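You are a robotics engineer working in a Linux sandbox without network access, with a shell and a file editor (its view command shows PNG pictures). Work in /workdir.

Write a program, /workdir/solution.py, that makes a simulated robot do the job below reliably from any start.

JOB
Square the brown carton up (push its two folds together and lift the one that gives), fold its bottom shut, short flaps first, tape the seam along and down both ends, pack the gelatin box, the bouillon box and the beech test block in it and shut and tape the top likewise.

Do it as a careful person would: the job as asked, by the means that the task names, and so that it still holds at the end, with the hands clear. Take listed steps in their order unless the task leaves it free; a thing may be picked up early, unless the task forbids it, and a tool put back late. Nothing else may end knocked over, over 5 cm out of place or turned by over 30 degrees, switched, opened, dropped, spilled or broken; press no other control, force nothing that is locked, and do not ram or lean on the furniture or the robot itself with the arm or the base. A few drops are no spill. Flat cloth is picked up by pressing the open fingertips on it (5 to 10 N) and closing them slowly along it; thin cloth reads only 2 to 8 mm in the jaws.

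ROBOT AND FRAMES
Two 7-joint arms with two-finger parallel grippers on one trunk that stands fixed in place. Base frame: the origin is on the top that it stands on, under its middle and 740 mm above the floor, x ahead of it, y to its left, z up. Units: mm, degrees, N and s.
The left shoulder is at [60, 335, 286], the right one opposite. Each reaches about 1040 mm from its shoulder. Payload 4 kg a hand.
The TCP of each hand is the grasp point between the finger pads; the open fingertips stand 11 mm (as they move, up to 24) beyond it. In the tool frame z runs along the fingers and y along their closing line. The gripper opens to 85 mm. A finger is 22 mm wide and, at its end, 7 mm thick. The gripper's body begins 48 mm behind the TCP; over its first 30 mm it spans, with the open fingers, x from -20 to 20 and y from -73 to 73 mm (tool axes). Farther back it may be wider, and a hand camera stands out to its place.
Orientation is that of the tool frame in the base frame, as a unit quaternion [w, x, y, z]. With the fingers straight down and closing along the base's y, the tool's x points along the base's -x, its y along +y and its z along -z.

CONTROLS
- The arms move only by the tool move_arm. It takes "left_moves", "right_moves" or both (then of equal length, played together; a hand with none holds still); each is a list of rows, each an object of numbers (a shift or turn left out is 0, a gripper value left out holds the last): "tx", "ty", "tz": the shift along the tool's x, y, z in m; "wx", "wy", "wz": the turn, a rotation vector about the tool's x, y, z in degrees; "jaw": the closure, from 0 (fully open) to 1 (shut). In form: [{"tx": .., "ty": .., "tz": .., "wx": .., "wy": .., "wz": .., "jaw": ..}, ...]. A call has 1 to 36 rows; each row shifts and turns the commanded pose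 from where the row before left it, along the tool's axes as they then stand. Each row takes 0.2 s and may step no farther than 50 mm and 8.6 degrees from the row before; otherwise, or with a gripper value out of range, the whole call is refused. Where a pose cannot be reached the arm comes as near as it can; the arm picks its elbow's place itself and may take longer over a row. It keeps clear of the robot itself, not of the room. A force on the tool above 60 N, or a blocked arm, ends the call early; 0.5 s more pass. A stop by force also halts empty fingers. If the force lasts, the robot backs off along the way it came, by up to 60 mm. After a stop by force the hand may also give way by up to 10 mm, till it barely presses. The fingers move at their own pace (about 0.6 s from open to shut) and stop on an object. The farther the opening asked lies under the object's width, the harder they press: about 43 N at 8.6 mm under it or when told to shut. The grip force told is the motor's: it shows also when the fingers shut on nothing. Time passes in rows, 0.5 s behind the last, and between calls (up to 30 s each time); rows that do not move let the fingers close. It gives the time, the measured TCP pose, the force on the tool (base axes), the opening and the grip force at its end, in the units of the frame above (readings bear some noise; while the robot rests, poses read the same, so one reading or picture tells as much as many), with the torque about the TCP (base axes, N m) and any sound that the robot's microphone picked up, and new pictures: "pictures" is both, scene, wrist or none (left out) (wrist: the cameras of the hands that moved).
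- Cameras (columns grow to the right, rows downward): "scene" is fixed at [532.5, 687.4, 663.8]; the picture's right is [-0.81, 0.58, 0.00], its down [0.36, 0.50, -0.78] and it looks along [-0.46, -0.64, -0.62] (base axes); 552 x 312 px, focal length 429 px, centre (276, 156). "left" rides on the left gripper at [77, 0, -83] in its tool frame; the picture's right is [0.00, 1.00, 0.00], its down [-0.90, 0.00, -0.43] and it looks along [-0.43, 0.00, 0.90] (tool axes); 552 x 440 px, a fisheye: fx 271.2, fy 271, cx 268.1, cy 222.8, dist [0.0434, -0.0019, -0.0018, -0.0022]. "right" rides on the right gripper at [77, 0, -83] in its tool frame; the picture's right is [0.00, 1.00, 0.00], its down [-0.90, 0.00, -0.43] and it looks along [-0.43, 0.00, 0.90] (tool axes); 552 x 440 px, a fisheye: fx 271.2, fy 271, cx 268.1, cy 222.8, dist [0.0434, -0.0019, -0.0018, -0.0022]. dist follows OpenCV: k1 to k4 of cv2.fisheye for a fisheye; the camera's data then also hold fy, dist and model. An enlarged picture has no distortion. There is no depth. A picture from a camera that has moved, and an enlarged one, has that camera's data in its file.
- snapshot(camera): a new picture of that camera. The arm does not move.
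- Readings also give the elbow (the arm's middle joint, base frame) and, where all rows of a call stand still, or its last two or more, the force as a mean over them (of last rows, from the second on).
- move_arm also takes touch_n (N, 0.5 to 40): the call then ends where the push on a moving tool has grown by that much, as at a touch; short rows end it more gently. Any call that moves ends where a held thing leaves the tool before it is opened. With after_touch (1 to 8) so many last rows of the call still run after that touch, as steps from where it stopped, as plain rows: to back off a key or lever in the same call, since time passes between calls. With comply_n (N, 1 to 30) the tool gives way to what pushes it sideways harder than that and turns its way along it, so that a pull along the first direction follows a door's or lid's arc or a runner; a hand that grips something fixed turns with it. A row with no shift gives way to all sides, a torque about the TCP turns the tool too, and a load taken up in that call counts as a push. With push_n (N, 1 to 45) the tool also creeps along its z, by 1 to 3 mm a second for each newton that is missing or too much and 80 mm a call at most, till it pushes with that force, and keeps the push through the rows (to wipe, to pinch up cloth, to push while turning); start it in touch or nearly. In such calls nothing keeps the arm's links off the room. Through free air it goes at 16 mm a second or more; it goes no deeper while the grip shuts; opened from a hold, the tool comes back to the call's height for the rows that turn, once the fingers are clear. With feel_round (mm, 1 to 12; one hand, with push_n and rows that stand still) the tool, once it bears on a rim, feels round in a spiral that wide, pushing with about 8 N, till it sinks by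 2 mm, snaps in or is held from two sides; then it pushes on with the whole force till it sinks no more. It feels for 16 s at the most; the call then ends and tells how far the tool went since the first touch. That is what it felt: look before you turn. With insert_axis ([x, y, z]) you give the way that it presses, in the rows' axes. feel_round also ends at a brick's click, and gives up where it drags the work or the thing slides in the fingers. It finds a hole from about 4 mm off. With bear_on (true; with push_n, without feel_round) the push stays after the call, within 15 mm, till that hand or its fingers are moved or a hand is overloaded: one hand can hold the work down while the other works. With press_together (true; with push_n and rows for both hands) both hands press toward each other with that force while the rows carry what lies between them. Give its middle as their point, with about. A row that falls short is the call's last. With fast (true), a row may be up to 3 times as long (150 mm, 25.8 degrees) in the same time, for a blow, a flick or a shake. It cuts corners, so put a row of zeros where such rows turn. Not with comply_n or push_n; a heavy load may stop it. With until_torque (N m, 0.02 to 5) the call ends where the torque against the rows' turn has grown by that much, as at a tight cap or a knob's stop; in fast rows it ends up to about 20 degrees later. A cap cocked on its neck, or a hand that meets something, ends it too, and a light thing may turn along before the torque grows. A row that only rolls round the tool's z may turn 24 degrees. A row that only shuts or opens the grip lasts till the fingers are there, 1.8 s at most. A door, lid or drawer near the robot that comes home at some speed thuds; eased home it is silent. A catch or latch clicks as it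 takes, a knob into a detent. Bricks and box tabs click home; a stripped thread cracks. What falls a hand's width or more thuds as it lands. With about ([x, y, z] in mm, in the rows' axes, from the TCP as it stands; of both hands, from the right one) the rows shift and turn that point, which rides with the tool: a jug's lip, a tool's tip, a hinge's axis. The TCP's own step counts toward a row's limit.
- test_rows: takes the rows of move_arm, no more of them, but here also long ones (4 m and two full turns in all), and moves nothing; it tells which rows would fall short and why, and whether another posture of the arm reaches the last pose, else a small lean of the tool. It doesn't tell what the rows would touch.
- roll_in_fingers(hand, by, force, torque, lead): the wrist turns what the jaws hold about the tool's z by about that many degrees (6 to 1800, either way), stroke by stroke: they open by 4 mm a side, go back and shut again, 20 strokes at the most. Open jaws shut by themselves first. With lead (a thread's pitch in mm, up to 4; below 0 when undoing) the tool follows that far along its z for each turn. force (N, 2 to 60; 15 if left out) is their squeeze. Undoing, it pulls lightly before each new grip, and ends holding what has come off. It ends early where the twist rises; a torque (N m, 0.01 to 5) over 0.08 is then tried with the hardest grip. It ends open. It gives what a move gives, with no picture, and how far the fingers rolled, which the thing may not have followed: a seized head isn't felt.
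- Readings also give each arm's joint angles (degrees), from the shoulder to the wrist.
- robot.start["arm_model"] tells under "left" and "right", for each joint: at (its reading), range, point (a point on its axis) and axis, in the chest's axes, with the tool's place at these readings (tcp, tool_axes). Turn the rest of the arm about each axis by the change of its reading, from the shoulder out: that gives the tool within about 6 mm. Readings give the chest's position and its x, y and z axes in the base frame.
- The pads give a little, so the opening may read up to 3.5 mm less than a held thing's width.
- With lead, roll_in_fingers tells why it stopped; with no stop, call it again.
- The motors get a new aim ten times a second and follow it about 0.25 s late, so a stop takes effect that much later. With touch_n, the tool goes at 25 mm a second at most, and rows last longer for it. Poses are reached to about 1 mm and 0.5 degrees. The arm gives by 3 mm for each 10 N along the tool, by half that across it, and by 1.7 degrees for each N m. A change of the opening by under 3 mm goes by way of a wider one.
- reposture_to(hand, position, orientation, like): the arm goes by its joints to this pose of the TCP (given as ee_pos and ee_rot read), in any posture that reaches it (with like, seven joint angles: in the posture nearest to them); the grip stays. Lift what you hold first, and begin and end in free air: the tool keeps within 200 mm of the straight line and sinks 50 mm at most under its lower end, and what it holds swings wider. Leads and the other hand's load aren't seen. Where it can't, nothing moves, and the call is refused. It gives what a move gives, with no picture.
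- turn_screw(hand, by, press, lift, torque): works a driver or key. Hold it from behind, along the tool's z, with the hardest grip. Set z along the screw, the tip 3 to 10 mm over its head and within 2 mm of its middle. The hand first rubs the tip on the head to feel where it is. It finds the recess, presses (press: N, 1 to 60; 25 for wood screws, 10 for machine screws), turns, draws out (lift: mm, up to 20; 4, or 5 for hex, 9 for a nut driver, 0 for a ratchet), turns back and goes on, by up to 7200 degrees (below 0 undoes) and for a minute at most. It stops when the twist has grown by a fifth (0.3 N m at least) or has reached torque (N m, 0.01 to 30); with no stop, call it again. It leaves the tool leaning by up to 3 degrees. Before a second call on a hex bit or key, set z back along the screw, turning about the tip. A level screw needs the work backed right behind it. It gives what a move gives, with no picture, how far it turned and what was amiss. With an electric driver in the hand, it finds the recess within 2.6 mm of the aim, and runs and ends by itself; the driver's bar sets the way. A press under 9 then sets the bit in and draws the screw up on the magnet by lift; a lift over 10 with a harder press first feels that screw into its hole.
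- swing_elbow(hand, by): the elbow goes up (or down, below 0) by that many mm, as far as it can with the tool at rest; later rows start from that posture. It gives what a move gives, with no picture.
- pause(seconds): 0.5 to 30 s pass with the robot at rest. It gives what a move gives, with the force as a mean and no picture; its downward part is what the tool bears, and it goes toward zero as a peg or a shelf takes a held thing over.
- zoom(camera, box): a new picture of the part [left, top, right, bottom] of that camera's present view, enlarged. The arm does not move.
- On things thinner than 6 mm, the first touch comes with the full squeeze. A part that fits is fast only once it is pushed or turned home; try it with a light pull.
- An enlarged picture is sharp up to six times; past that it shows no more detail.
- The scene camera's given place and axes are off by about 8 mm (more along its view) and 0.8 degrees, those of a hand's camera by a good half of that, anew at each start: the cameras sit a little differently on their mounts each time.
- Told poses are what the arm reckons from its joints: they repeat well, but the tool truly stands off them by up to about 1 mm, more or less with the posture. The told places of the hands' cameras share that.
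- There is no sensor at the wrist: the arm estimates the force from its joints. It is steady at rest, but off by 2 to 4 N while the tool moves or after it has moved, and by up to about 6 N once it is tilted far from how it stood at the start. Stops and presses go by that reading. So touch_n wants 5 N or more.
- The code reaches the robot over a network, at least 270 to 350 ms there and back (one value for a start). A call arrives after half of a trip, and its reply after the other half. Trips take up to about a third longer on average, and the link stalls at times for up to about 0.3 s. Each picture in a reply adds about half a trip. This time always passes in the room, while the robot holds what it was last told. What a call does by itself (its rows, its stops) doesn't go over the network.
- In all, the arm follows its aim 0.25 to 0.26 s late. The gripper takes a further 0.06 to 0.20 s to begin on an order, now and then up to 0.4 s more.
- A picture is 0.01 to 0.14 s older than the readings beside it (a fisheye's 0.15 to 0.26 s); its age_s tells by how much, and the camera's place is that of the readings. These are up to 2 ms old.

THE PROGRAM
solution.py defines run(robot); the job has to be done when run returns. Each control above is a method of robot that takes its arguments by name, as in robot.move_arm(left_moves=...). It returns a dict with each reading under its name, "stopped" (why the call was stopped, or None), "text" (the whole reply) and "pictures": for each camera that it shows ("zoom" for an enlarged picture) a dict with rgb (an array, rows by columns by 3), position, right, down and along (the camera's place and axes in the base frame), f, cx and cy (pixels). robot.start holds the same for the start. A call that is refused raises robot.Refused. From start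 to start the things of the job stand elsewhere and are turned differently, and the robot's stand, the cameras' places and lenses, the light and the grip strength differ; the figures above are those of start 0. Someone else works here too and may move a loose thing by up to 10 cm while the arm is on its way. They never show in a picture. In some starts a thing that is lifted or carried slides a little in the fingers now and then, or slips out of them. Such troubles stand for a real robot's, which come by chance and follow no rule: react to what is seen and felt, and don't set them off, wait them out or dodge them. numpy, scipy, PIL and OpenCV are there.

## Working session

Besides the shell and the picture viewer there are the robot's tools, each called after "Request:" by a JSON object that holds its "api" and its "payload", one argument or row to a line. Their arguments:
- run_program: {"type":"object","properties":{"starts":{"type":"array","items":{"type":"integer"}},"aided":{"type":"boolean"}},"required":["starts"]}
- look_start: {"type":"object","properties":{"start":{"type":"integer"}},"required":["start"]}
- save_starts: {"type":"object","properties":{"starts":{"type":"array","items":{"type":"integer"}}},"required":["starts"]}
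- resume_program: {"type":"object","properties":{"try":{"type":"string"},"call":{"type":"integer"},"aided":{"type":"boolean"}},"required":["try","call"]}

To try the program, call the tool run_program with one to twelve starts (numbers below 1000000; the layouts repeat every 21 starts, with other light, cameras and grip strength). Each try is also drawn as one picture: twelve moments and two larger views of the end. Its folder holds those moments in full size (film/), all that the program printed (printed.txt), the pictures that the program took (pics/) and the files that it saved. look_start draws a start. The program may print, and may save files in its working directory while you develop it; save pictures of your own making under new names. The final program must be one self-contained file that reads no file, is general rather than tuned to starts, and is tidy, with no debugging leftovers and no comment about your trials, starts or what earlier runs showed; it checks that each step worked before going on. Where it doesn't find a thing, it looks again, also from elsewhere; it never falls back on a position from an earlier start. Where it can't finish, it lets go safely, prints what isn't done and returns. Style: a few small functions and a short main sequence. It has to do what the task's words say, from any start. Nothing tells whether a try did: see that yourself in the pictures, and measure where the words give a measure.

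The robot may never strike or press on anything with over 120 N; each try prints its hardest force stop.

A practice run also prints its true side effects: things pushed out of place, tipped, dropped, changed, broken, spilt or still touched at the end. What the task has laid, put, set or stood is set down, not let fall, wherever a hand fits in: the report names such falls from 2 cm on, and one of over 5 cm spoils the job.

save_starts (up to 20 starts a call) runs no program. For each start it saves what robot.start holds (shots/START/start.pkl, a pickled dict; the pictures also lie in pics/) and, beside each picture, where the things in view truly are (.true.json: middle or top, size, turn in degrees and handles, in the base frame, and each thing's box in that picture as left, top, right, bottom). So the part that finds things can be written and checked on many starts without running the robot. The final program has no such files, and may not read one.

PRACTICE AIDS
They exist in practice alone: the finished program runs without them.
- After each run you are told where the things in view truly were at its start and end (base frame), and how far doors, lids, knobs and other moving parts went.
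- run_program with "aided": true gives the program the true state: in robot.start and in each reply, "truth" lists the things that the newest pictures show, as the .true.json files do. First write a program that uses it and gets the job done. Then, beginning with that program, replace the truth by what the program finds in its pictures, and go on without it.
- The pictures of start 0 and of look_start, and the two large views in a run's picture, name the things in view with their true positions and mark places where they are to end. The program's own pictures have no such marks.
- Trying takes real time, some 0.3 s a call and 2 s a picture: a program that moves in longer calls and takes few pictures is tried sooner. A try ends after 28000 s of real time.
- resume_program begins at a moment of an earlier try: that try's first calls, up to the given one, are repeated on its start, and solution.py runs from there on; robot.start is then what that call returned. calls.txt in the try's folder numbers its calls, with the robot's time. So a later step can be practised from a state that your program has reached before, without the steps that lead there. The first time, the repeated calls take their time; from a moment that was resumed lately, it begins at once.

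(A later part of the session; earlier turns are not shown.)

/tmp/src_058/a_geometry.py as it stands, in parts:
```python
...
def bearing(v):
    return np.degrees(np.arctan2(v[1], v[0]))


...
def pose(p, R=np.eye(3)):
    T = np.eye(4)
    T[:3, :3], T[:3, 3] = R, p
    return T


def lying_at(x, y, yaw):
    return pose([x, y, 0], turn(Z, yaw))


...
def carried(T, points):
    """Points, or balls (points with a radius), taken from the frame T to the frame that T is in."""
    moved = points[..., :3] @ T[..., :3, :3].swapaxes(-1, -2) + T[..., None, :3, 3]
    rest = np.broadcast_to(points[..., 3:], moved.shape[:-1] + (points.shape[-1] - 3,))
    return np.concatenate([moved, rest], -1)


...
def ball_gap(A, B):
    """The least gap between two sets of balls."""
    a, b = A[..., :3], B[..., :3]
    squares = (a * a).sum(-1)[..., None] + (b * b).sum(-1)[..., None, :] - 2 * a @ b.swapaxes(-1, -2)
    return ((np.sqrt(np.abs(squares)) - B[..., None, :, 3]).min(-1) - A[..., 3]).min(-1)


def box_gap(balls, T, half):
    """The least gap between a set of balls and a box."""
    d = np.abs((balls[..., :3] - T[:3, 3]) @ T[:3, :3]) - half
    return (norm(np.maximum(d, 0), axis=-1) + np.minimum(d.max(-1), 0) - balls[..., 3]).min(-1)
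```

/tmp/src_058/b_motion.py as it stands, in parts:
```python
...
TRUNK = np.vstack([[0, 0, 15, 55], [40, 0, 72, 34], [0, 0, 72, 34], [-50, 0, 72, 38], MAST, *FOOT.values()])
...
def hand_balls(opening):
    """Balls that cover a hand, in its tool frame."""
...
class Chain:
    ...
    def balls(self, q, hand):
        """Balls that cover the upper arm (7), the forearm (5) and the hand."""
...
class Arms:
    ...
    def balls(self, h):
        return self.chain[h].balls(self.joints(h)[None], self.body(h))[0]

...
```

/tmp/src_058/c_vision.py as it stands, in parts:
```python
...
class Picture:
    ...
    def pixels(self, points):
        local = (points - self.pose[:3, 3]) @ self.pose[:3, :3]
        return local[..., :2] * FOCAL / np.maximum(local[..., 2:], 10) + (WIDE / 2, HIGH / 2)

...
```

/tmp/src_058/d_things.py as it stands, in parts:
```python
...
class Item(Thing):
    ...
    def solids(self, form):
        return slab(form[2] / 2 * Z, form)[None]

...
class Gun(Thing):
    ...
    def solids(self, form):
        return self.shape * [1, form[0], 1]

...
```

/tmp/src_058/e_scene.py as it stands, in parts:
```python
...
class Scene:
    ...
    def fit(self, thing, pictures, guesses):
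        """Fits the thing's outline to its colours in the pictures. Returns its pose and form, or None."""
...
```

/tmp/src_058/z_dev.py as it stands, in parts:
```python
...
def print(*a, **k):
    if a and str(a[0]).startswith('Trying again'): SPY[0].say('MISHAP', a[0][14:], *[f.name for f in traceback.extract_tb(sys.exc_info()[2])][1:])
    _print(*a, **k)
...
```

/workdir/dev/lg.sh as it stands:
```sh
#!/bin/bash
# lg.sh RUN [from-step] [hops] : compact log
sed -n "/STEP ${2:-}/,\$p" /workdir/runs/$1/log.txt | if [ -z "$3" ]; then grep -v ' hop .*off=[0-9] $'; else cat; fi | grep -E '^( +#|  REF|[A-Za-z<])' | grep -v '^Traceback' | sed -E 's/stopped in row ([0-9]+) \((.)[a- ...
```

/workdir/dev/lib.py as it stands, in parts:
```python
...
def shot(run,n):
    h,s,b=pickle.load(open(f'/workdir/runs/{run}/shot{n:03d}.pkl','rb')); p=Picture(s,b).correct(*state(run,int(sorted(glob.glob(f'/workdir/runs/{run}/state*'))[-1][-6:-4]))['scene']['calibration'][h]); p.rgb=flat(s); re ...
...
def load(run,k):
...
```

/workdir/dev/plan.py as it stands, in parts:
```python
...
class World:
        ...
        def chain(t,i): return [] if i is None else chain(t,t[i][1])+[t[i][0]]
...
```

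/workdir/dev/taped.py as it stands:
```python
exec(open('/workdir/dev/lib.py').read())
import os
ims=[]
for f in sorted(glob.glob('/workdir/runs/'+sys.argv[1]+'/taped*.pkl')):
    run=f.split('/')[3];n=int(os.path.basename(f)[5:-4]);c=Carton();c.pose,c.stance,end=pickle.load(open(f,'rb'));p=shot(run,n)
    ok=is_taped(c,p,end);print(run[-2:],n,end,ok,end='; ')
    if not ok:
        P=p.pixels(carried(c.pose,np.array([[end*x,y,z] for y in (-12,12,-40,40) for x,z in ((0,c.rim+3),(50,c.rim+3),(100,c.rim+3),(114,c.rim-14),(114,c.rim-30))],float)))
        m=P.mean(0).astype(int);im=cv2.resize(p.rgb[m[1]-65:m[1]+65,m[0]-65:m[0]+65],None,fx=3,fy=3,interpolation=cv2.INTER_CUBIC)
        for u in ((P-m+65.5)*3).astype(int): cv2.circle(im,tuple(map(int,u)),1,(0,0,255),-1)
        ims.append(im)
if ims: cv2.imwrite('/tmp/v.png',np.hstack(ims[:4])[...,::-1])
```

```bash
cd /workdir; cat >> dev/lib.py <<'E'
def overlay(p,thing,T=None,form=None,colour=(0,255,0),im=None):
    im=p.rgb.copy() if im is None else im
    for s in carried(thing.pose if T is None else T,thing.solids(thing.form if form is None else form)):
        cv2.polylines(im,[cv2.convexHull((p.pixels(s)*16).astype(np.int32))],True,colour,1,cv2.LINE_AA,4)
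    return im
E
python3 - <<'E'
exec(open('dev/lib.py').read())
run='058_start56'; sc=load(run,10); c=sc.carton; c.form=np.array([89.,90,90])
p=shot(run,206); T,f=sc.fit(c,[p],[c.pose]); print(c.pose[:2,3],bearing(c.pose[:3,0]),T[:2,3],bearing(T[:3,0]),f,sc.quality)
ims=[overlay(shot(run,n),c,T,f)[:,130:] for n in (206,220,232)]
cv2.imwrite('/tmp/v.png',np.hstack(ims)[...,::-1])
E
```

```text
[229.  71.] -88.99999999999999 [207.  63.] -81.99999999999999 [77.5 90.  91. ] (np.float64(0.9443896984972238), np.float64(0.11783029322790307))
```

View /tmp/v.png

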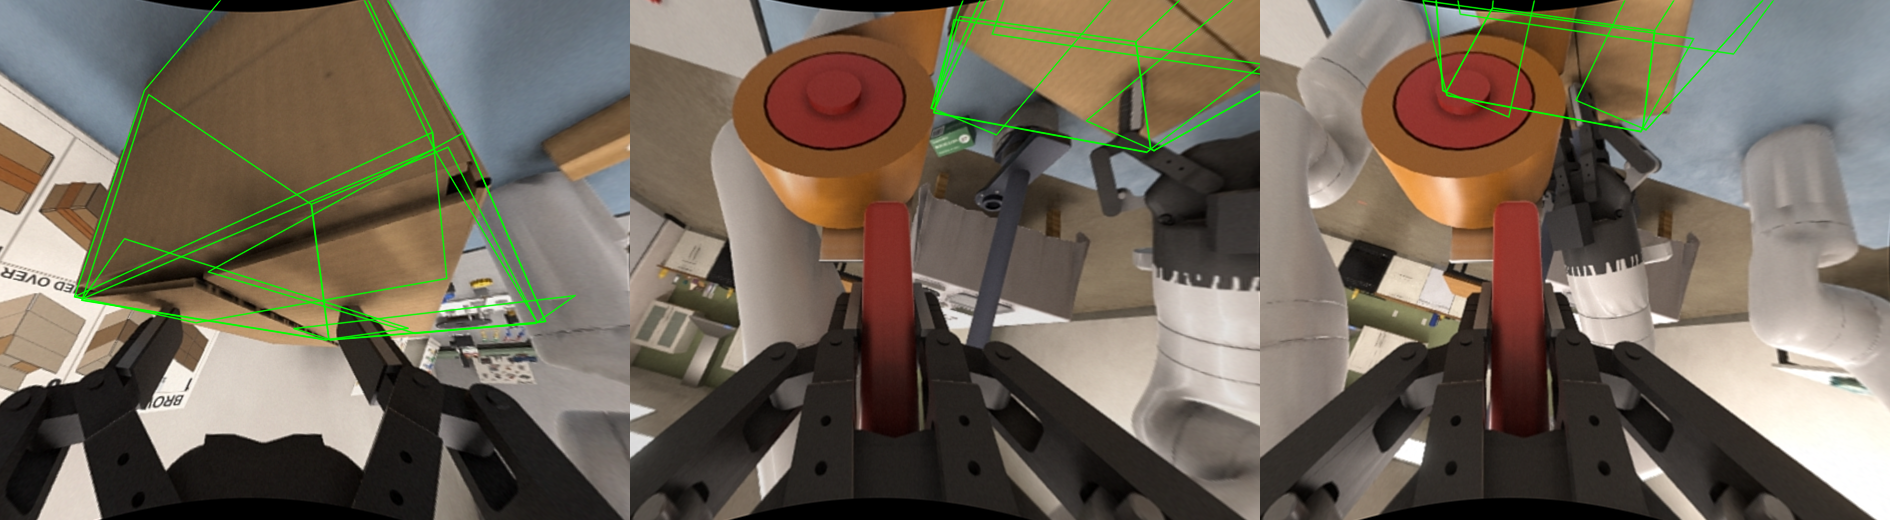

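```bash
cd /workdir; cat > /tmp/t.py <<'E'
exec(open('/workdir/dev/lib.py').read())
import os
class Rigid(Carton):
    give=np.zeros(3)
for f in sorted(glob.glob('runs/05[78]*/log.txt')):
    run=f.split('/')[1]; t=open(f).read()
    for m in re.finditer(r'STEP (10|17) .*?(?=STEP|\Z)',t,re.S):
        s=m[0]; k=re.search(r'see carton \[(\d+)\]',s)
        if not k: continue
        n=int(k[1])+2
        if not os.path.exists(f'runs/{run}/shot{n:03d}.pkl'): continue
        later=re.search(r'see carton \[\d+,[^]]*\].* at \[([^]]*)\] (\S+)',s[k.end():])
        sc=load(run,int(m[1])); c=sc.carton; sc.gun.form=np.array([1.]); c.form=np.array([c.form[0],90,90]); p=shot(run,n); o=[]
        for cls in (Carton,Rigid):
            c.__class__=cls; r=sc.fit(c,[p],[c.pose@lying_at(0,0,a) for a in ((0,) if cls is Carton else (-10,0,10))])
            o+=[r[0][:2,3],round(bearing(r[0][:3,0]),1),r[1][0],np.round(sc.quality,2).tolist(),'|'] if r else [None]
        print(run[-2:],m[1],c.pose[:2,3],round(bearing(c.pose[:3,0])),'|',*o,later and (later[1],later[2]))
E
python3 /tmp/t.py; python3 dev/taped.py '058*'
```

```text
22 10 [233.5 -89. ] 2 | [234.  -89.5] 1.0 90.0 [0.99, 0.0] | [229. -89.] 0.0 87.0 [0.99, 0.01] | ('233.5 -86. ', '1.8')
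22 17 [231.  -87.5] 0 | [227.5 -87.5] -1.0 90.0 [0.99, 0.01] | [227.  -87.5] -1.0 89.25 [0.99, 0.01] | ('231.5 -87.5', '0.5')
25 10 [238.5 -82. ] 5 | [243. -89.] 3.7 90.75 [0.99, 0.02] | [237.5 -87. ] 1.5 88.25 [0.99, 0.02] | ('241.  -84.5', '4.2')
25 17 [229.  -76.5] -1 | [227.5 -80.5] -2.0 88.25 [0.99, 0.01] | [229.  -80.5] -2.0 89.5 [0.99, 0.01] | ('223.  -82.5', '0.5')
26 10 [241. -90.] -2 | [242.5 -90. ] 0.7 89.5 [0.99, 0.04] | [242. -90.] 0.5 89.0 [0.99, 0.03] | ('244.5 -92. ', '-0.0')
27 10 [238. -95.] 0 | [238. -78.] 5.5 89.5 [0.97, 0.01] | [237.5 -78. ] 6.3 88.25 [0.99, 0.02] | None
33 10 [235.5 -91. ] 2 | [237. -87.] 1.2 90.0 [0.98, 0.02] | [235.5 -87. ] 1.8 88.25 [0.98, 0.02] | ('238.5 -88.5', '2.0')
35 10 [233.  74.] -88 | [238.5  76. ] -89.0 91.25 [0.98, 0.07] | [238.5  77.5] -89.0 88.75 [0.98, 0.07] | ('220.5  56.5', '-95.5')
39 10 [240. -90.] 1 | [239.5 -87. ] 1.5 89.75 [0.99, 0.02] | [240. -87.] 1.8 90.0 [0.99, 0.02] | ('239.5 -87. ', '3.0')
40 10 [235.5 -87. ] 3 | [234.  -86.5] 1.0 89.0 [0.99, 0.02] | [233.5 -88.5] 2.0 87.25 [0.99, 0.02] | ('237.5 -86.5', '3.5')
24 10 [240.5 -89. ] 2 | [245.5 -88. ] -7.0 86.5 [0.98, 0.07] | [246. -84.] -9.2 88.25 [0.99, 0.08] | ('264.5 -89.5', '-16.0')
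29 10 [243.  -92.5] 3 | [248.5 -86.5] -9.2 85.5 [0.99, 0.02] | [249. -83.] -11.3 87.25 [0.99, 0.02] | ('269.5 -91.5', '-17.5')
32 10 [241.5 -94.5] 3 | [244.5 -92.5] -6.0 84.25 [0.97, 0.0] | [242.5 -82.5] -13.0 86.75 [0.98, 0.0] | ('244.5 -84.5', '-8.0')
34 10 [242.  -89.5] 2 | [246.5 -97.5] -0.8 82.5 [0.97, 0.03] | [244.  -81.5] -10.8 88.5 [1.0, 0.02] | ('252.5 -85. ', '-5.8')
44 10 [232.  77.] -88 | [208.  62.] -80.5 77.75 [0.95, 0.13] | [241.5  73. ] -102.5 88.5 [0.99, 0.12] | ('231.  53.', '-107.7')
48 10 [243.5 -91. ] 0 | [268. -93.] -4.0 91.25 [0.96, 0.07] | [254. -82.] -14.7 87.75 [0.99, 0.01] | ('274.5 -87.5', '-23.2')
51 10 [236.  -87.5] 1 | [242. -85.] -8.8 83.5 [0.98, 0.01] | [243.5 -75. ] -14.5 88.5 [1.0, 0.01] | ('262.5 -82.5', '-22.2')
56 10 [229.  71.] -89 | [209.  63.] -83.0 78.5 [0.94, 0.12] | [239.  69.] -101.0 89.75 [0.99, 0.11] | ('205.  49.', '-142.2')
58 10 [241.  -91.5] 2 | [247. -87.] -8.0 86.25 [0.98, 0.01] | [241.5 -77. ] -17.2 87.0 [0.99, 0.01] | ('267. -88.', '-21.0')
32 225 -1 False; 
```

View /tmp/v.png

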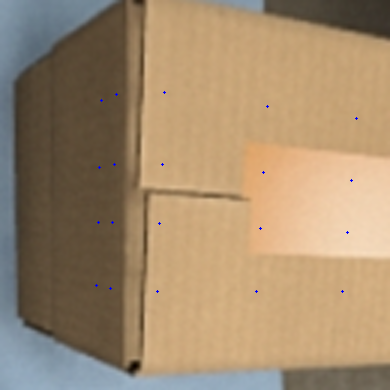

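```bash
cd /workdir; cat runs/05[678]*/log.txt | grep -c ' hop '; grep -h ' hop ' runs/05[678]*/log.txt | grep -v 'off=[0-9] ' | sed -E 's/ +/ /g; s/^ #[0-9]+ t=[0-9]+ hop//' | sort -u | cut -c1-150 | head -40; grep -h REFUSED runs/05[78]*/log.txt | wc -l
```

```text
3723
 l[ -23 -118 391] q=[-22 -69 -71 67 -20 95 92] off=18 [-27. -78. -53. 67. -36. 102. 104.]
 l[ -7 -242 842] q=[-142 -56 38 75 -90 -42 24] off=14 [-131. -62. 26. 75. -76. -56. 26.]
 l[ 16 -176 141] q=[ 61 55 -68 86 52 74 78] off=39 stopped (left hand): the held thing left the tool; the commanded pose is now the measured one [ 75.
 l[ 24 241 601] q=[ 39 -43 -74 97 48 114 44] off=20 [ 29. -62. -55. 97. 37. 96. 65.]
 l[ 345 -135 673] q=[-26 23 -75 85 -70 52 -76] off=32 [-26. 39. -99. 85. -38. 34. -94.]
 l[ 48 47 727] q=[104 -25 -36 110 87 82 60] off=107 [ 30. -61. -24. 110. -20. 24. 146.]
 l[ 76 73 809] q=[-103 -73 -17 134 -33 -92 174] off=21 [-122. -77. -5. 134. -33. -78. 153.]
 l[-122 131 622] q=[ 71 -22 16 142 -96 106 -155] off=101 [ 172. -63. 31. 142. -137. 14. -108.]
 l[-18 191 600] q=[ 32 -50 -82 98 50 105 37] off=15 [ 29. -63. -66. 99. 41. 91. 51.]
 l[-49 157 678] q=[ 63 -29 -81 89 64 107 54] off=21 [ 54. -48. -62. 89. 45. 86. 70.]
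 l[-85 462 460] q=[ 24 17 -99 142 -48 105 49] off=10 [ 14. 9. -101. 142. -44. 114. 57.]
 l[147 -96 505] q=[-21 37 -85 140 56 -55 -4] off=141 [-158. -104. 19. 142. -60. -71. 138.]
 l[165 38 372] q=[ 19 33 -84 82 20 106 -147] off=23 [ 22. 49. -106. 82. 32. 115. -169.]
 l[182 25 373] q=[ 17 39 -88 78 21 108 -154] off=17 [ 20. 51. -105. 78. 31. 115. -170.]
 l[225 5 375] q=[ 18 48 -90 69 25 113 -162] off=12 [ 19. 55. -102. 69. 32. 118. -171.]
 l[248 224 895] q=[-87 -50 -30 127 -6 -86 168] off=29 [-110. -60. -23. 127. -8. -82. 139.]
 l[274 445 378] q=[-56 -2 -30 96 2 96 -56] off=10 
 l[275 443 378] q=[-48 -1 -20 96 0 96 -55] off=15 [-62. -1. -34. 95. -0. 96. -54.]
 l[362 812 495] q=[-113 2 -42 104 -66 29 26] off=11 [-124. 3. -53. 103. -64. 28. 25.]
 l[389 397 593] q=[ 71 -44 56 79 -2 83 24] off=21 [ 84. -54. 42. 78. 19. 86. 4.]
 l[444 540 905] q=[-115 -40 -41 79 -28 19 -12] off=28 [-123. -45. -36. 79. -56. 26. 8.]
 l[462 209 263] q=[ 1 0 1 136 97 -23 -119] off=20 [ 20. -1. 21. 137. 98. -23. -119.]
 l[525 18 524] q=[ 32 -1 8 95 -33 34 -33] off=15 [ 46. -2. 22. 95. -31. 35. -34.]
 l[535 103 656] q=[-78 -44 -55 121 35 -56 145] off=126 [-170. -82. 18. 122. -8. -112. 19.]
 l[592 -60 622] q=[-30 37 -95 92 -69 -15 68] off=10 
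 l[670 -56 652] q=[-18 30 -60 78 -87 16 -5] off=29 [-23. 38. -77. 78. -58. 5. -23.]
 r[ 205 -497 818] q=[ -67 -19 41 99 80 -107 42] off=52 [-15. -45. 42. 100. 111. -59. 38.]
 r[ 249 -170 311] q=[ 65 1 27 106 -1 84 -16] off=13 [ 78. 0. 40. 107. -1. 84. -16.]
 r[ 350 -420 380] q=[-148 0 -128 93 0 87 -24] off=11 [-159. 1. -139. 94. 0. 87. -24.]
 r[ 369 -231 1102] q=[ -2 -19 -11 67 16 0 75] off=50 [ -3. -20. -11. 67. 66. -1. 25.]
 r[ 582 -405 410] q=[ 14 -1 12 113 49 23 -44] off=13 [ 28. -2. 26. 113. 50. 24. -45.]
 r[ 637 -357 451] q=[ 31 2 25 109 63 18 -99] off=12 [ 42. 2. 37. 109. 62. 18. -98.]
 r[-264 156 523] q=[ 105 1 -29 105 -100 -21 -41] off=12 [ 94. 1. -41. 105. -100. -22. -40.]
 r[-389 -58 653] q=[124 -14 -21 106 -48 3 -79] off=47 stopped (right hand): the force on the tool passed its limit at 66 N (the readings are from afte
 r[256 118 905] q=[143 -2 59 38 29 66 -10] off=17 stopped (right hand): the held thing left the tool; the commanded pose is now the measured one [125.
 r[339 93 938] q=[149 -6 75 39 22 56 12] off=140 [ 9. 6. -65. 34. 20. 58. 12.]
MISHAP the bouillon box left the fingers. set_aside shift_item put_down reach travel <genexpr> glide hop reposture check_hold
MISHAP the tape gun left the fingers. tape_seam reach travel <genexpr> glide glide hop reposture check_hold
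MISHAP the tape gun left the fingers. tape_seam reach travel <genexpr> glide hop reposture check_hold
54
```

```bash
cd /workdir; dev/lg.sh 058_start36 8 1 | sed -n 1,42p | cut -c1-150
```

```text
STEP 8 turn it for taping: call 156 clock 494 real 715
 #157 t=499 hop l[350 420 380] q=[-91 23 -103 93 23 92 -57] off=2 
 #158 t=501 l[350.1 420.3 379.9] F[0 2 -1] w=84.7/0
 #159 t=502 r[299.1 -239.2 442.5] F[0 1 3] w=44.8/0
 #160 t=510 hop r[382 24 310] q=[11 47 -80 70 42 97 11] off=4 
see carton [161] q=[0.88, 0.11] at [287.8 -55.1] 102.5 [152.2 0. 41.] ERR [-44. 68.4] 7.5 true [120.4 0.7 0.2]
 #162 t=518 hop r[300 -239 443] q=[-72 28 -115 87 9 99 -108] off=4 
 #164 t=523 hop l[299 63 443] q=[-29 18 -88 80 5 91 -122] off=4 
see carton [163, 165] q=[0.75, -0.14] at [300.3 20.9] 92.0 [90. 0. -5.] ERR [30.7 49.3] -3.0 true [120.4 0.7 0.]
 #166 t=530 hop r[378 -4 305] q=[2 45 -78 74 30 92 -4] off=3 
 REFUSED right [383. 24. 310.] [11. 49. -84. 70. 45. 100. 9.] 
 #167 t=532 hop r[380 9 307] q=[6 46 -79 72 36 94 4] off=4 
 REFUSED right [383. 24. 310.] [11. 49. -84. 70. 45. 100. 9.] 
 #168 t=534 r[383.5 21.2 309.2] F[0 0 0] w=44.8/0
 #169 t=535 r[382.2 21.5 305.7] F[1 1 1] w=44.8/0 right hand out of reach, approached as far as the arm can: row 2 (row 2: the arm would mee
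MISHAP a move ended early (out of reach). slide_to_site feel move
 #170 t=536 l[299. 63.5 442.6] F[0 2 -1] w=84.4/0 left hand out of reach, approached as far as the arm can: row 1 (row 1: the arm would meet
 #171 t=537 r[382.3 21.4 305.9] F[1 1 0] w=44.8/0
 #172 t=540 hop l[267 152 409] q=[-22 7 -89 91 24 100 -101] off=3 
 #173 t=544 hop l[350 420 380] q=[-93 20 -99 93 20 91 -52] off=2 
 #174 t=550 hop r[350 -420 380] q=[-96 16 -98 93 16 89 -47] off=2 
 #175 t=551 l[350.4 420.1 380.2] F[3 1 0] w=84.7/0 r[350.3 -420. 380.1] F[1 2 2] w=84.7/0
 #176 t=560 hop l[226 174 449] q=[-26 44 -114 82 11 114 93] off=0 
 #178 t=565 hop l[206 160 398] q=[-9 19 -80 88 11 111 20] off=1 
 #180 t=571 hop l[254 355 367] q=[-104 34 -95 104 -6 94 42] off=0 
 #182 t=580 hop l[339 148 380] q=[-6 27 -55 74 8 109 -96] off=2 
 #184 t=585 hop l[350 420 380] q=[-96 17 -98 93 17 90 -48] off=1 
 #185 t=594 hop r[226 -174 450] q=[-28 41 -111 81 10 114 96] off=1 
 #187 t=599 hop r[206 -160 398] q=[-8 19 -80 88 11 112 19] off=3 
 #189 t=605 hop r[254 -356 367] q=[-104 34 -95 103 -6 94 42] off=0 
 #191 t=614 hop r[339 -149 381] q=[-6 27 -55 74 8 109 -95] off=2 
see carton [177, 179, 181, 183, 186, 188, 190, 192] q=[0.8, 0.28] at [284.3 18.9] 124.5 [86. 0. 79.] ERR [30.1 65.4] 29.5 true [120.4 0.7 0.2]
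see carton [177, 179, 181, 183, 186, 188, 190, 192] q=[0.8, 0.28] at [284.3 18.9] 124.5 [86. 0. 79.] ERR [30.1 65.4] 29.5 true [120.4 0.7 0.2]
see tape gun [177, 179, 181, 183, 186, 188, 190, 192] q=[0.84, -0.19] at [181.3 531.1] -170.8 [1.] ERR [1.9 3.2] -0.8 true [1.]
see gelatin box [177, 179, 181, 183, 186, 188, 190, 192] q=[0.87, 0.0] at [16. -163.] 136.0 [85. 54. 30.] ERR [-0.7 2.1] 1.0 true [85. 54. 30.]
see bouillon box [177, 179, 181, 183, 186, 188, 190, 192] q=[0.79, 0.0] at [-81.5 -98.] 44.8 [75. 46. 32.] ERR [-3.2 0.4] -0.2 true [75. 46. 32.]
see beech test block [177, 179, 181, 183, 186, 188, 190, 192] q=[0.84, 0.0] at [-81.5 -226.5] -130.8 [40. 60. 35.] ERR [2.8 0.7] 4.2 true [40. 60. 35.
 #193 t=622 r[338.9 -148.7 380.6] F[0 1 1] w=44.8/0
MISHAP no arm can reach the carton's flap. slide_to_site first
 #194 t=625 l[349.6 419.9 450.] F[0 0 -3] w=84.7/0
 #195 t=626 r[353.8 -145.8 416.9] F[-1 0 1] w=44.8/0
 #196 t=628 hop l[350 420 380] q=[-95 18 -99 93 18 90 -50] off=2 
```

```bash
cd /workdir; dev/lg.sh 058_start36 6 | sed '/STEP 8/q' | cut -c1-170; ls runs/058_start36/film; python3 - <<'E'
exec(open('dev/lib.py').read())
ims=[shot('058_start36',n).rgb[:440,140:620] for n in (153,155,161,165)]
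cv2.imwrite('/tmp/v.png',np.hstack(ims)[...,::-1])
E
```

```text
STEP 6 square it up: call 114 clock 360 real 526
see carton [117, 118] q=[0.93, 0.0] at [215.2 -9.] 92.2 [26.8 0. 0.] ERR [-1.8 -0.5] 0.2 true [27. 0. 0.]
 #119 t=386 l[218.3 203.8 67.] F[0 2 -1] w=0.0/19 r[342.8 -83.5 35.1] F[-3 1 1] w=0.0/17
 #120 t=388 r[342.8 -83.5 26.8] F[-3 -3 17] w=0.0/13
 #121 t=393 l[225.4 -24.9 132.1] F[0 2 -1] w=0.0/19
 #122 t=395 l[225.7 -40.5 119.4] F[-1 4 2] w=0.0/19 TOUCH l7
 #123 t=398 l[217.4 123.2 147.5] F[1 0 1] w=0.0/19
 #124 t=400 l[217.5 123.2 207.2] F[0 0 -1] w=0.0/19 r[342.7 -83.6 41.6] F[0 -2 0] w=0.0/17
 #125 t=401 r[382.5 -81.7 72.3] F[-3 0 2] w=0.0/17
see carton [128, 130] q=[0.96, 0.01] at [216.4 -60.1] 90.7 [79.2 0. 0.] ERR [0.4 0.1] -1.3 true [79.6 0. 0.]
STEP 7 stand it bottom up: call 130 clock 420 real 619
 #131 t=423 l[298.9 63.4 442.8] F[2 1 0] w=24.9/0 r[299.2 -239.4 442.5] F[1 2 2] w=24.9/0
see carton [139, 140] q=[0.97, 0.02] at [229.4 -65.1] 91.2 [81.8 0. 0.] ERR [-5. -12.7] -0.8 true [79.6 0. 0.]
 #141 t=453 l[191.7 87.9 101.6] F[-2 -1 -2] w=24.9/0 r[195.6 -208.8 101.6] F[0 -3 1] w=24.9/0
 #142 t=455 l[192.4 77.1 103.1] F[0 23 0] w=26.4/3 r[196.4 -200. 100.9] F[0 -27 3] w=26.8/3
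 #143 t=458 l[242.1 91.7 141.1] F[-1 3 -2] w=24.9/0 r[246.1 -187.1 140.] F[0 -4 0] w=25.6/0 stopped in row 10 (right hand): the held thing left the tool
 #144 t=462 l[232.7 133.8 109.7] F[0 16 -1] w=31.2/6 r[230.5 -130.1 117.3] F[2 -11 14] w=27.6/1
 #145 t=464 l[231.8 128.2 100.] F[-1 0 -4] w=25.6/0 r[231.3 -128.6 101.] F[0 -2 2] w=24.9/0 stopped in row 6 (left hand): the held thing left the tool
 #146 t=465 l[231.8 128.8 94.7] F[0 1 -5] w=25.6/0 r[232.4 -128.1 94.8] F[1 -3 5] w=24.9/0
 #147 t=468 l[231.9 175.9 94.6] F[0 0 -2] w=25.6/0 r[232.1 -176.4 94.5] F[2 0 1] w=24.9/0
see carton [152, 156] q=[0.76, -0.14] at [299.8 20.9] 92.0 [90.2 0. -5.] ERR [30.7 -83.6] -3.0 true [59.6 0.7 0.2]
STEP 8 turn it for taping: call 156 clock 494 real 715
00_0s.png
01_36s.png
02_62s.png
03_119s.png
04_150s.png
05_192s.png
06_246s.png
07_311s.png
08_400s.png
09_560s.png
10_706s.png
11_872s.pngTraceback (most recent call last):
  File "<stdin>", line 2, in <module>
  File "<string>", line 6, in shot
FileNotFoundError: [Errno 2] No such file or directory: '/workdir/runs/058_start36/shot153.pkl'
```

View /tmp/v.png

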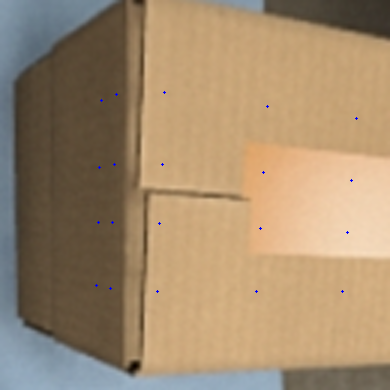

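```bash
cd /workdir; python3 - <<'E'
exec(open('dev/lib.py').read())
ims=[shot('058_start36',n).rgb[:440,140:620] for n in (139,140,152,156)]
cv2.imwrite('/tmp/v.png',cv2.resize(np.hstack(ims)[...,::-1],None,fx=.8,fy=.8))
E
for r in runs/05[78]*; do sed -n '/STEP 7/,/STEP 8/p' $r/log.txt | grep -v hop | grep -A4 -m1 'see carton' | tail -3 | sed -E 's/ +/ /g; s/ #[0-9]+ t=[0-9]+//; s/ [lr]\[[^]]*\]//g; s/stopped in row ([0-9]+) .*(left the tool|changed).*/\2 \1/; s/w=[0-9.]+\/[0-9]+//g' | tr '\n' '|' | sed "s/^/${r: -2}/"; sed -n '/STEP 7/,/STEP 8/p' $r/log.txt | grep 'see carton' | sed -E 's/.* at (\[[^]]*\]) (\S+).*true form \[ *(\S+).*/\1 \2 a=\3/' | tr '\n' ' '; echo; done | sed -E 's/ +/ /g'
```

```text
22 F[-3 24 4] F[ 4 -28 2] | F[-2 24 0] F[ 4 -27 1] | F[-4 3 -1] F[ 5 -4 1] changed 6|[212.4 -50.8] 91.2 a=79.6 [245.4 -1.1] 89.5 a=90.5 

25 F[-3 22 2] F[ 4 -23 0] | F[ 0 23 -3] F[ 5 -24 -3] | F[-1 0 -3] F[ 3 1 -2] changed 6|[217.4 -59.6] 91.7 a=79.5 [244. -3.] 87.0 a=92.1 
26 F[-4 24 0] F[ -3 -25 1] | F[-4 24 0] F[ -1 -24 -1] | F[-3 3 -1] F[-2 -2 2] changed 6|[205.7 -57.8] 91.5 a=79.6 [246.7 2.4] 90.0 a=90. 
27 F[ 0 19 3] F[ 1 -27 2] | F[ 1 21 0] F[ 2 -28 -2] | F[ 1 -1 0] F[ 2 -6 -2] changed 6|[220.8 -59.4] 89.0 a=79.2 [244.4 -1.9] 89.5 a=90.1 
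28see tape gun [168, 170, 172, 174, 177, 179, 181, 183] ok=True q=[0.75, -0.13] 1.1s at [-248.1 506. ] -125.5 []|see gelatin box [168, 170, 172, 174, 177, 179, 181, 183] ok=True q=[0.88, 0.0] 1.1s at [ 16. -174.5] 135.3 [85. 54. 30.] ERR [ 1.8 -0.4] 0.3 true form [85. 54. 30.]|see bouillon box [168, 170, 172, 174, 177, 179, 181, 183] ok=True q=[0.78, 0.0] 1.1s at [-192.5 113.5] 136.0 [75. 46. 32.] ERR [ 1.4 -0.7] 1.0 true form [75. 46. 32.]|[212.6 -62.2] 94.0 a=79.5 [212.6 -62.2] 94.0 a=79.5 [212.6 -61.7] 94.2 a=79.5 [212.6 -61.7] 94.2 a=79.5 
30see tape gun [157, 159, 161, 163, 166, 168, 170, 172] ok=True q=[0.85, -0.21] 1.1s at [222. 477.6] 174.2 [] ERR [ 1.7 -0.4] 0.3 true form []|see gelatin box [157, 159, 161, 163, 166, 168, 170, 172] ok=True q=[0.89, 0.0] 1.1s at [ 33. -173.5] 91.2 [85. 54. 30.] ERR [ 0.5 -1. ] 1.2 true form [85. 54. 30.]|see bouillon box [157, 159, 161, 163, 166, 168, 170, 172] ok=True q=[0.84, 0.01] 1.0s at [ -64. -110.] 44.5 [75. 46. 32.] ERR [ 0. -0.] -0.5 true form [75. 46. 32.]|[221.2 -65.2] 93.0 a=79.3 [221.2 -65.2] 93.0 a=79.3 [220.7 -65.2] 93.5 a=79.3 [220.7 -65.2] 93.5 a=79.3 
33 F[-3 21 3] F[ 0 -25 3] | F[-1 22 4] F[ 0 -25 -2] | F[-1 0 2] F[ 0 -4 1] changed 6|[218.3 -56.6] 92.7 a=79.5 [243.4 -1.5] 89.0 a=89.9 
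35 F[-4 31 7] F[ -7 -26 4] | F[-2 21 1] F[ -5 -20 0] | F[-1 1 0] F[-4 -1 2] changed 6|[242.8 55.5] -82.5 a=79.6 [197.6 82.4] -90.0 a=90.7 

39 F[ 0 21 4] F[ 4 -24 2] | F[ 2 24 0] F[ 1 -24 2] | F[1 2 2] F[ 4 -1 2] changed 6|[209.7 -55.7] 91.7 a=79.5 [245.7 -0.2] 89.2 a=90.4 
40 F[ 0 20 1] F[ 0 -23 3] | F[ 2 19 -2] F[ -1 -24 1] | F[ 1 -4 -2] F[ 0 -2 2] changed 6|[219.8 -60.7] 93.0 a=79.6 [246.8 2.3] 88.5 a=90.9 
24 F[-4 21 2] F[ 4 -24 2] | F[-4 20 0] F[ 6 -24 2] | F[-4 0 0] F[ 6 -5 5] changed 6|[211.1 -58.9] 90.0 a=79.4 [255.7 -1.3] 89.0 a=90.1 
29 F[-3 23 4] F[ -2 -23 3] | F[-3 22 -1] F[ 1 -22 1] | F[-1 3 1] F[ 0 -1 2] changed 6|[207.7 -58.8] 91.2 a=79.3 [255.9 -1.6] 89.2 a=90.1 

32 F[-1 28 8] F[ -2 -24 3] | F[-1 26 4] F[ -1 -21 1] | F[-2 7 3] F[-2 -2 2] changed 6|[213.2 -56.1] 90.7 a=79.4 [261.1 -1.4] 89.5 a=90. 
34 F[-1 24 5] F[ -1 -18 4] | F[ 0 23 3] F[ 0 -18 0] | F[-1 3 3] F[0 3 1] changed 6|[210.9 -58. ] 92.5 a=79.4 [256.9 1.5] 89.0 a=90.7 
36 F[ 0 23 0] F[ 0 -27 3] | F[-1 3 -2] F[ 0 -4 0] left the tool 10| F[ 0 16 -1] F[ 2 -11 14] |[229.4 -65.1] 91.2 a=79.6 [299.8 20.9] 92.0 a=59.6 
44 F[-3 28 8] F[ 2 -22 6] | F[-2 21 0] F[ 2 -20 2] | F[-2 2 0] F[2 0 3] changed 6|[228.5 54.3] -92.0 a=79.5 [198.4 84.5] -89.7 a=90.3 
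48 F[-2 26 5] F[ -2 -27 2] | F[ 0 23 3] F[ 2 -23 0] | F[0 3 3] F[ 0 -4 0] changed 6|[209.4 -52.8] 91.2 a=79.4 [262.8 -1.8] 90.0 a=89.7 

51 F[-1 0 4] F[ 4 -1 2] | F[-2 20 8] F[ 3 -25 1] | F[-2 24 2] F[ 3 -26 0] |[231.5 -67.9] 92.5 a=79.4 [217.5 -60.4] 93.2 a=79.4 [254. 0.6] 89.5 a=90.6 
56 F[ 1 -5 -1] F[-2 0 -1] | F[ 2 23 8] F[ -1 -22 3] | F[ 4 15 0] F[ -1 -20 -1] |[237.5 58.6] -81.5 a=79.2 [233.5 56.6] -91.5 a=79.2 [197.4 86.1] -90.7 a=90. 
58 F[ 1 23 3] F[ -1 -26 1] stops so far: 1, the hardest at 66 N| F[ 3 24 -2] F[ 0 -25 1] stops so far: 1, the hardest at 66 N| F[ 3 3 -2] F[ 0 -6 2] stops so far: 1, the hardest at 66 N changed 6|[211.1 -57. ] 90.7 a=78.7 [262.2 -0.8] 90.0 a=89.8 
```

View /tmp/v.png

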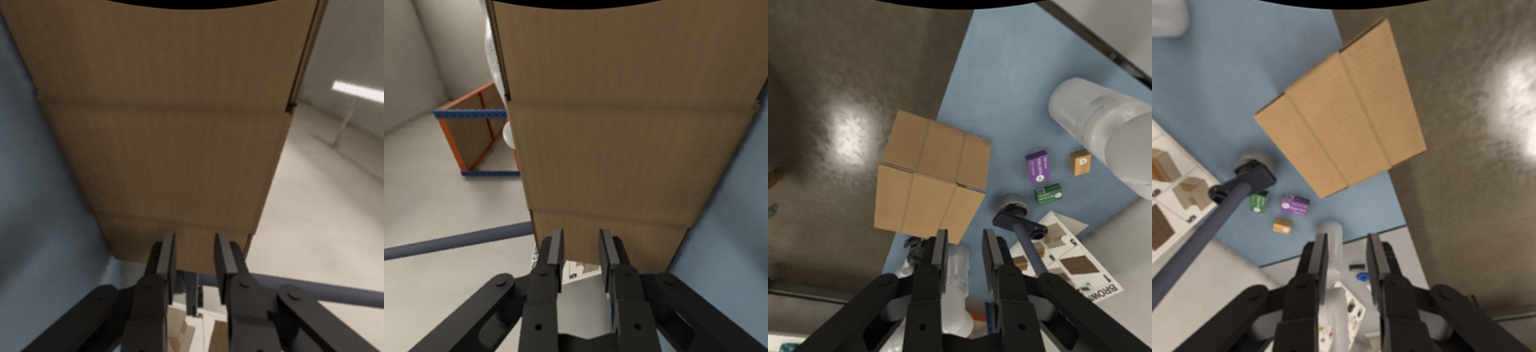

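```bash
cd /workdir; python3 - <<'E'
import re,glob,collections
C=collections.Counter()
for f in sorted(glob.glob('runs/0[45]*/log.txt')):
    last={}
    for l in open(f):
        if ' hop ' in l: last={}
        for h,p,F,o,g in re.findall(r'([lr])\[([^]]*)\] F\[([^]]*)\] w=([\d.-]+)/(\d+)',l):
            o=float(o);g=int(g)
            if h in last and 0<last[h][1]<8 and g<=1 and abs(o-last[h][0])<8 and o<=last[h][0]:
                C[(round(o/5)*5,last[h][1],round(last[h][0]-o,1),'left the tool' in l)]+=1
            last[h]=o,g
for k in sorted(C): print(k,C[k],end='; ')
E
echo; for r in runs/05[78]*; do grep -E 'F\[ *-?[0-9]+ +(1[5-9]|[23][0-9]) +-?[0-9]+\] w=2' $r/log.txt | grep -oE 'w=[0-9.]+/[0-9]+' | tr '\n' ' ' | sed 's/w=//g'; echo; done; grep -n 'left the tool' runs/058_start36/printed.txt runs/058_start36/calls.txt | head -3
```

```text
(0, 1, 0.3, False) 1; (15, 1, 0.0, False) 1; (15, 1, 0.4, True) 1; (15, 1, 0.6, True) 1; (20, 1, 0.0, False) 1; (25, 1, 0.0, False) 5; (25, 1, 2.7, True) 1; (25, 2, 0.3, False) 2; (25, 2, 0.4, False) 2; (25, 2, 0.5, False) 1; (25, 2, 0.6, False) 1; (25, 2, 0.7, False) 6; (25, 2, 0.8, False) 6; (25, 2, 0.9, False) 2; (25, 2, 1.0, False) 2; (25, 2, 1.1, False) 2; (25, 2, 1.1, True) 1; (25, 2, 1.2, False) 3; (25, 2, 1.7, False) 1; (25, 2, 2.0, False) 2; (25, 2, 2.1, True) 1; (25, 3, 0.5, False) 1; (25, 3, 0.6, False) 1; (25, 3, 0.7, False) 4; (25, 3, 0.8, False) 6; (25, 3, 1.0, False) 4; (25, 3, 1.1, False) 3; (25, 3, 1.2, False) 5; (25, 3, 1.2, True) 1; (25, 3, 1.3, False) 3; (25, 3, 1.4, False) 1; (25, 3, 1.5, False) 1; (25, 3, 1.5, True) 1; (25, 3, 1.6, False) 4; (25, 3, 1.7, False) 1; (25, 3, 2.0, False) 2; (25, 3, 2.5, False) 1; (25, 3, 3.2, False) 1; (25, 4, 1.0, False) 1; (25, 4, 1.2, False) 1; (25, 4, 2.3, False) 1; (25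, 6, 5.6, True) 1; (25, 7, 1.3, True) 1; (40, 1, 0.0, False) 24; (40, 1, 0.2, False) 1; (40, 1, 0.3, False) 11; (40, 1, 0.4, False) 14; (40, 1, 0.5, False) 2; (40, 1, 0.7, False) 6; (40, 1, 0.8, False) 2; (40, 2, 0.0, False) 2; (40, 2, 0.3, False) 1; (40, 2, 0.4, False) 1; (45, 4, 0.8, True) 1; (50, 1, 0.4, False) 1; (85, 1, 0.0, False) 10; (85, 1, 0.4, False) 7; (85, 1, 0.5, False) 1; (85, 1, 0.9, False) 1; (85, 1, 1.1, False) 1; (85, 1, 1.6, False) 4; (85, 1, 1.7, False) 1; (85, 1, 1.9, False) 1; (85, 2, 0.4, False) 5; (85, 2, 0.7, False) 3; (85, 2, 0.8, False) 2; (85, 2, 1.2, True) 1; (85, 2, 1.6, False) 2; (85, 2, 1.7, False) 1; (85, 2, 2.0, False) 2; (85, 2, 2.1, False) 2; (85, 2, 2.4, False) 2; (85, 2, 2.5, True) 1; (85, 3, 1.0, False) 1; (85, 3, 1.3, True) 1; (85, 3, 1.5, True) 1; (85, 3, 1.6, True) 2; (85, 3, 2.0, True) 2; (85, 3, 2.4, True) 1; (85, 3, 2.6, True) 1; (85, 3, 2.8, True) 1; (85, 3, 3.0, True) 1; (85, 4, 1.3, False) 1; (85, 4, 1.6, True) 1; (85, 4, 1.9, True) 1; (85, 4, 2.0, True) 3; (85, 4, 2.4, True) 4; (85, 4, 2.5, True) 1; (85, 4, 2.8, True) 3; (85, 4, 2.9, True) 2; (85, 4, 3.0, True) 1; (85, 4, 3.4, True) 1; (85, 5, 1.3, True) 1; (85, 5, 1.4, True) 1; (85, 5, 2.0, True) 1; (85, 5, 2.4, True) 1; (85, 5, 2.8, True) 2; (85, 5, 3.0, True) 1; (85, 6, 1.7, True) 1; (85, 6, 2.4, True) 1; (85, 6, 2.6, True) 1; (85, 6, 2.8, True) 1; (85, 7, 2.4, True) 1; 
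25.6/3 25.9/4 25.6/3 25.9/3 25.3/4 25.6/3 25.3/2 25.6/2 25.3/2 25.3/3 

25.8/3 25.8/3 25.5/3 25.8/3 25.2/2 25.8/3 25.2/2 26.5/3 
26.2/3 26.9/2 26.2/3 27.3/3 25.9/2 26.9/2 26.2/2 26.9/2 25.9/2 26.9/2 
25.9/3 26.2/3 25.9/2 26.2/3 


25.6/2 26.4/3 26.4/3 26.8/3 25.6/2 25.6/2 25.6/2 25.6/2 
26.0/4 26.0/3 25.6/3 25.6/2 

25.5/2 25.5/2 25.5/2 26.0/3 25.5/2 27.2/2 26.0/2 24.5/2 25.5/4 26.0/3 25.2/2 26.5/3 25.5/2 25.5/2 25.5/2 25.5/2 
25.5/3 25.9/3 25.5/2 25.9/2 25.2/1 42.3/4 25.5/3 24.5/2 
25.6/2 26.0/3 25.6/2 26.0/3 
25.6/3 26.0/3 25.6/3 26.0/2 

25.6/3 25.9/4 25.6/3 25.6/2 
25.7/3 26.4/3 25.7/3 25.9/3 
26.4/3 26.8/3 
26.0/3 26.0/3 26.0/3 25.5/3 
26.4/3 27.1/3 26.4/3 26.4/4 

25.9/3 26.3/2 25.9/3 25.9/3 
26.4/4 25.7/2 26.1/3 25.7/2 
26.5/4 26.5/3 26.0/4 26.5/3 
```

```bash
cd /workdir; grep -B9 -A3 -m1 'passed its limit' runs/058_start58/log.txt | cut -c1-330 | sed -E 's/ +/ /g'; grep -n STEP runs/058_start58/log.txt | head -9 | cut -c1-60 | tr '\n' ' '; python3 - <<'E'
exec(open('dev/lib.py').read())
sc=load('058_start58',7); a=sc.arms; q=np.array([[124,-14,-21,106,-48,3,-79.]])
B=a.chain['right'].balls(q,hand_balls(25))[0]
for i,b in enumerate(B): print(i,b.round(),[round(float(box_gap(b[None],*x))) for x in a.furniture[:1]],round(float(ball_gap(b[None],TRUNK))),round(float(ball_gap(b[None],a.balls('left')))),end=' | ') if i in (6,8,11,12,13,15,19,23,25) else 0
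print(sc.bench)
E
```

```text
 #58 t=210 hop r[-128 -352 145] q=[ 134 34 -70 127 -154 -63 -43] off=1 
 #59 t=214 r[-127.1 -352.4 56.8] F[0 0 0] w=60.0/20
 #60 t=217 r[-127.5 -352. 35.3] F[ 1 -1 2] w=60.0/20 stopped in row 10 (right hand): the force on the tool changed by as much as was asked; the
 #61 t=218 r[-127.5 -352. 35.3] F[ 1 -1 1] w=68.5/0
 #62 t=220 r[-127.5 -351.6 145.4] F[1 0 0] w=68.5/0
see beech test block [63] ok=True q=[0.86, 0.0] 0.1s at [-126. -352.] -0.5 [40. 60. 35.] ERR [1. 0.] -0.5 true form [40. 60. 35.]
STEP 4 bring the carton within reach: call 63 clock 220 real 347
 #64 t=225 hop r[-234 -228 276] q=[ 108 16 -78 109 -152 -74 -29] off=1 
 #65 t=229 hop r[-264 157 523] q=[ 94 1 -41 105 -100 -22 -40] off=7 
 #66 t=233 hop r[-389 -58 653] q=[124 -14 -21 106 -48 3 -79] off=47 stopped (right hand): the force on the tool passed its limit at 66 N (the readings are from after the stop); the commanded pose is now the measured one [100. -39. -17. 101. -56. 50. -58.]
 #67 t=236 hop r[-264 156 523] q=[ 105 1 -29 105 -100 -21 -41] off=12 [ 94. 1. -41. 105. -100. -22. -40.]
MISHAP a move ended early (stopped (right hand): the force on the tool passed its limit at 66 N (the readings are from after the stop); the commanded pose is now the measured one). drag_into_place rest withdraw reach travel <genexpr> glide hop
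 #68 t=238 l[350.5 419.6 450.3] F[ 0 0 -2] w=84.8/0 stops so far: 1, the hardest at 66 N
1:STEP 0 find the things: call 0 clock 0 real 0 18:STEP 1 move the gelatin box out of the way: call 19 clock 19:STEP 2 move the bouillon box out of the way: call 19 cloc 39:STEP 3 move the beech test block out of the way: call 38  65:STEP 4 bring the carton within reach: call 63 clock 220 r 109:STEP 5 push the carton open: call 108 clock 354 real 530 122:STEP 6 square it up: call 122 clock 392 real 605 138:STEP 7 stand it bottom up: call 139 clock 448 real 687 160:STEP 8 turn it for taping: call 162 clock 522 real 777 6 [ 123. -413.  694.   62.] [437] 349 434 | 8 [  20. -342.  687.   45.] [351] 270 435 | 11 [-135. -235.  677.   52.] [189] 164 460 | 12 [-403.  -68.  634.   11.] [-38] 290 631 | 13 [-380.  -88.  630.   17.] [-21] 273 621 | 15 [-243. -121.  611.   24.] [109] 165 523 | 19 [-231.  -96.  655.   24.] [121] 137 512 | 23 [-268.  -65.  616.   20.] [88] 166 531 | 25 [-214. -182.  669.   40.] [122] 165 512 | (array([[  0.,  -1.,   0., -24.],
       [  1.,   0.,   0., 172.],
       [  0.,   0.,   1.,   0.],
       [  0.,   0.,   0.,   1.]]), array([596., 352.,   0.]))
```

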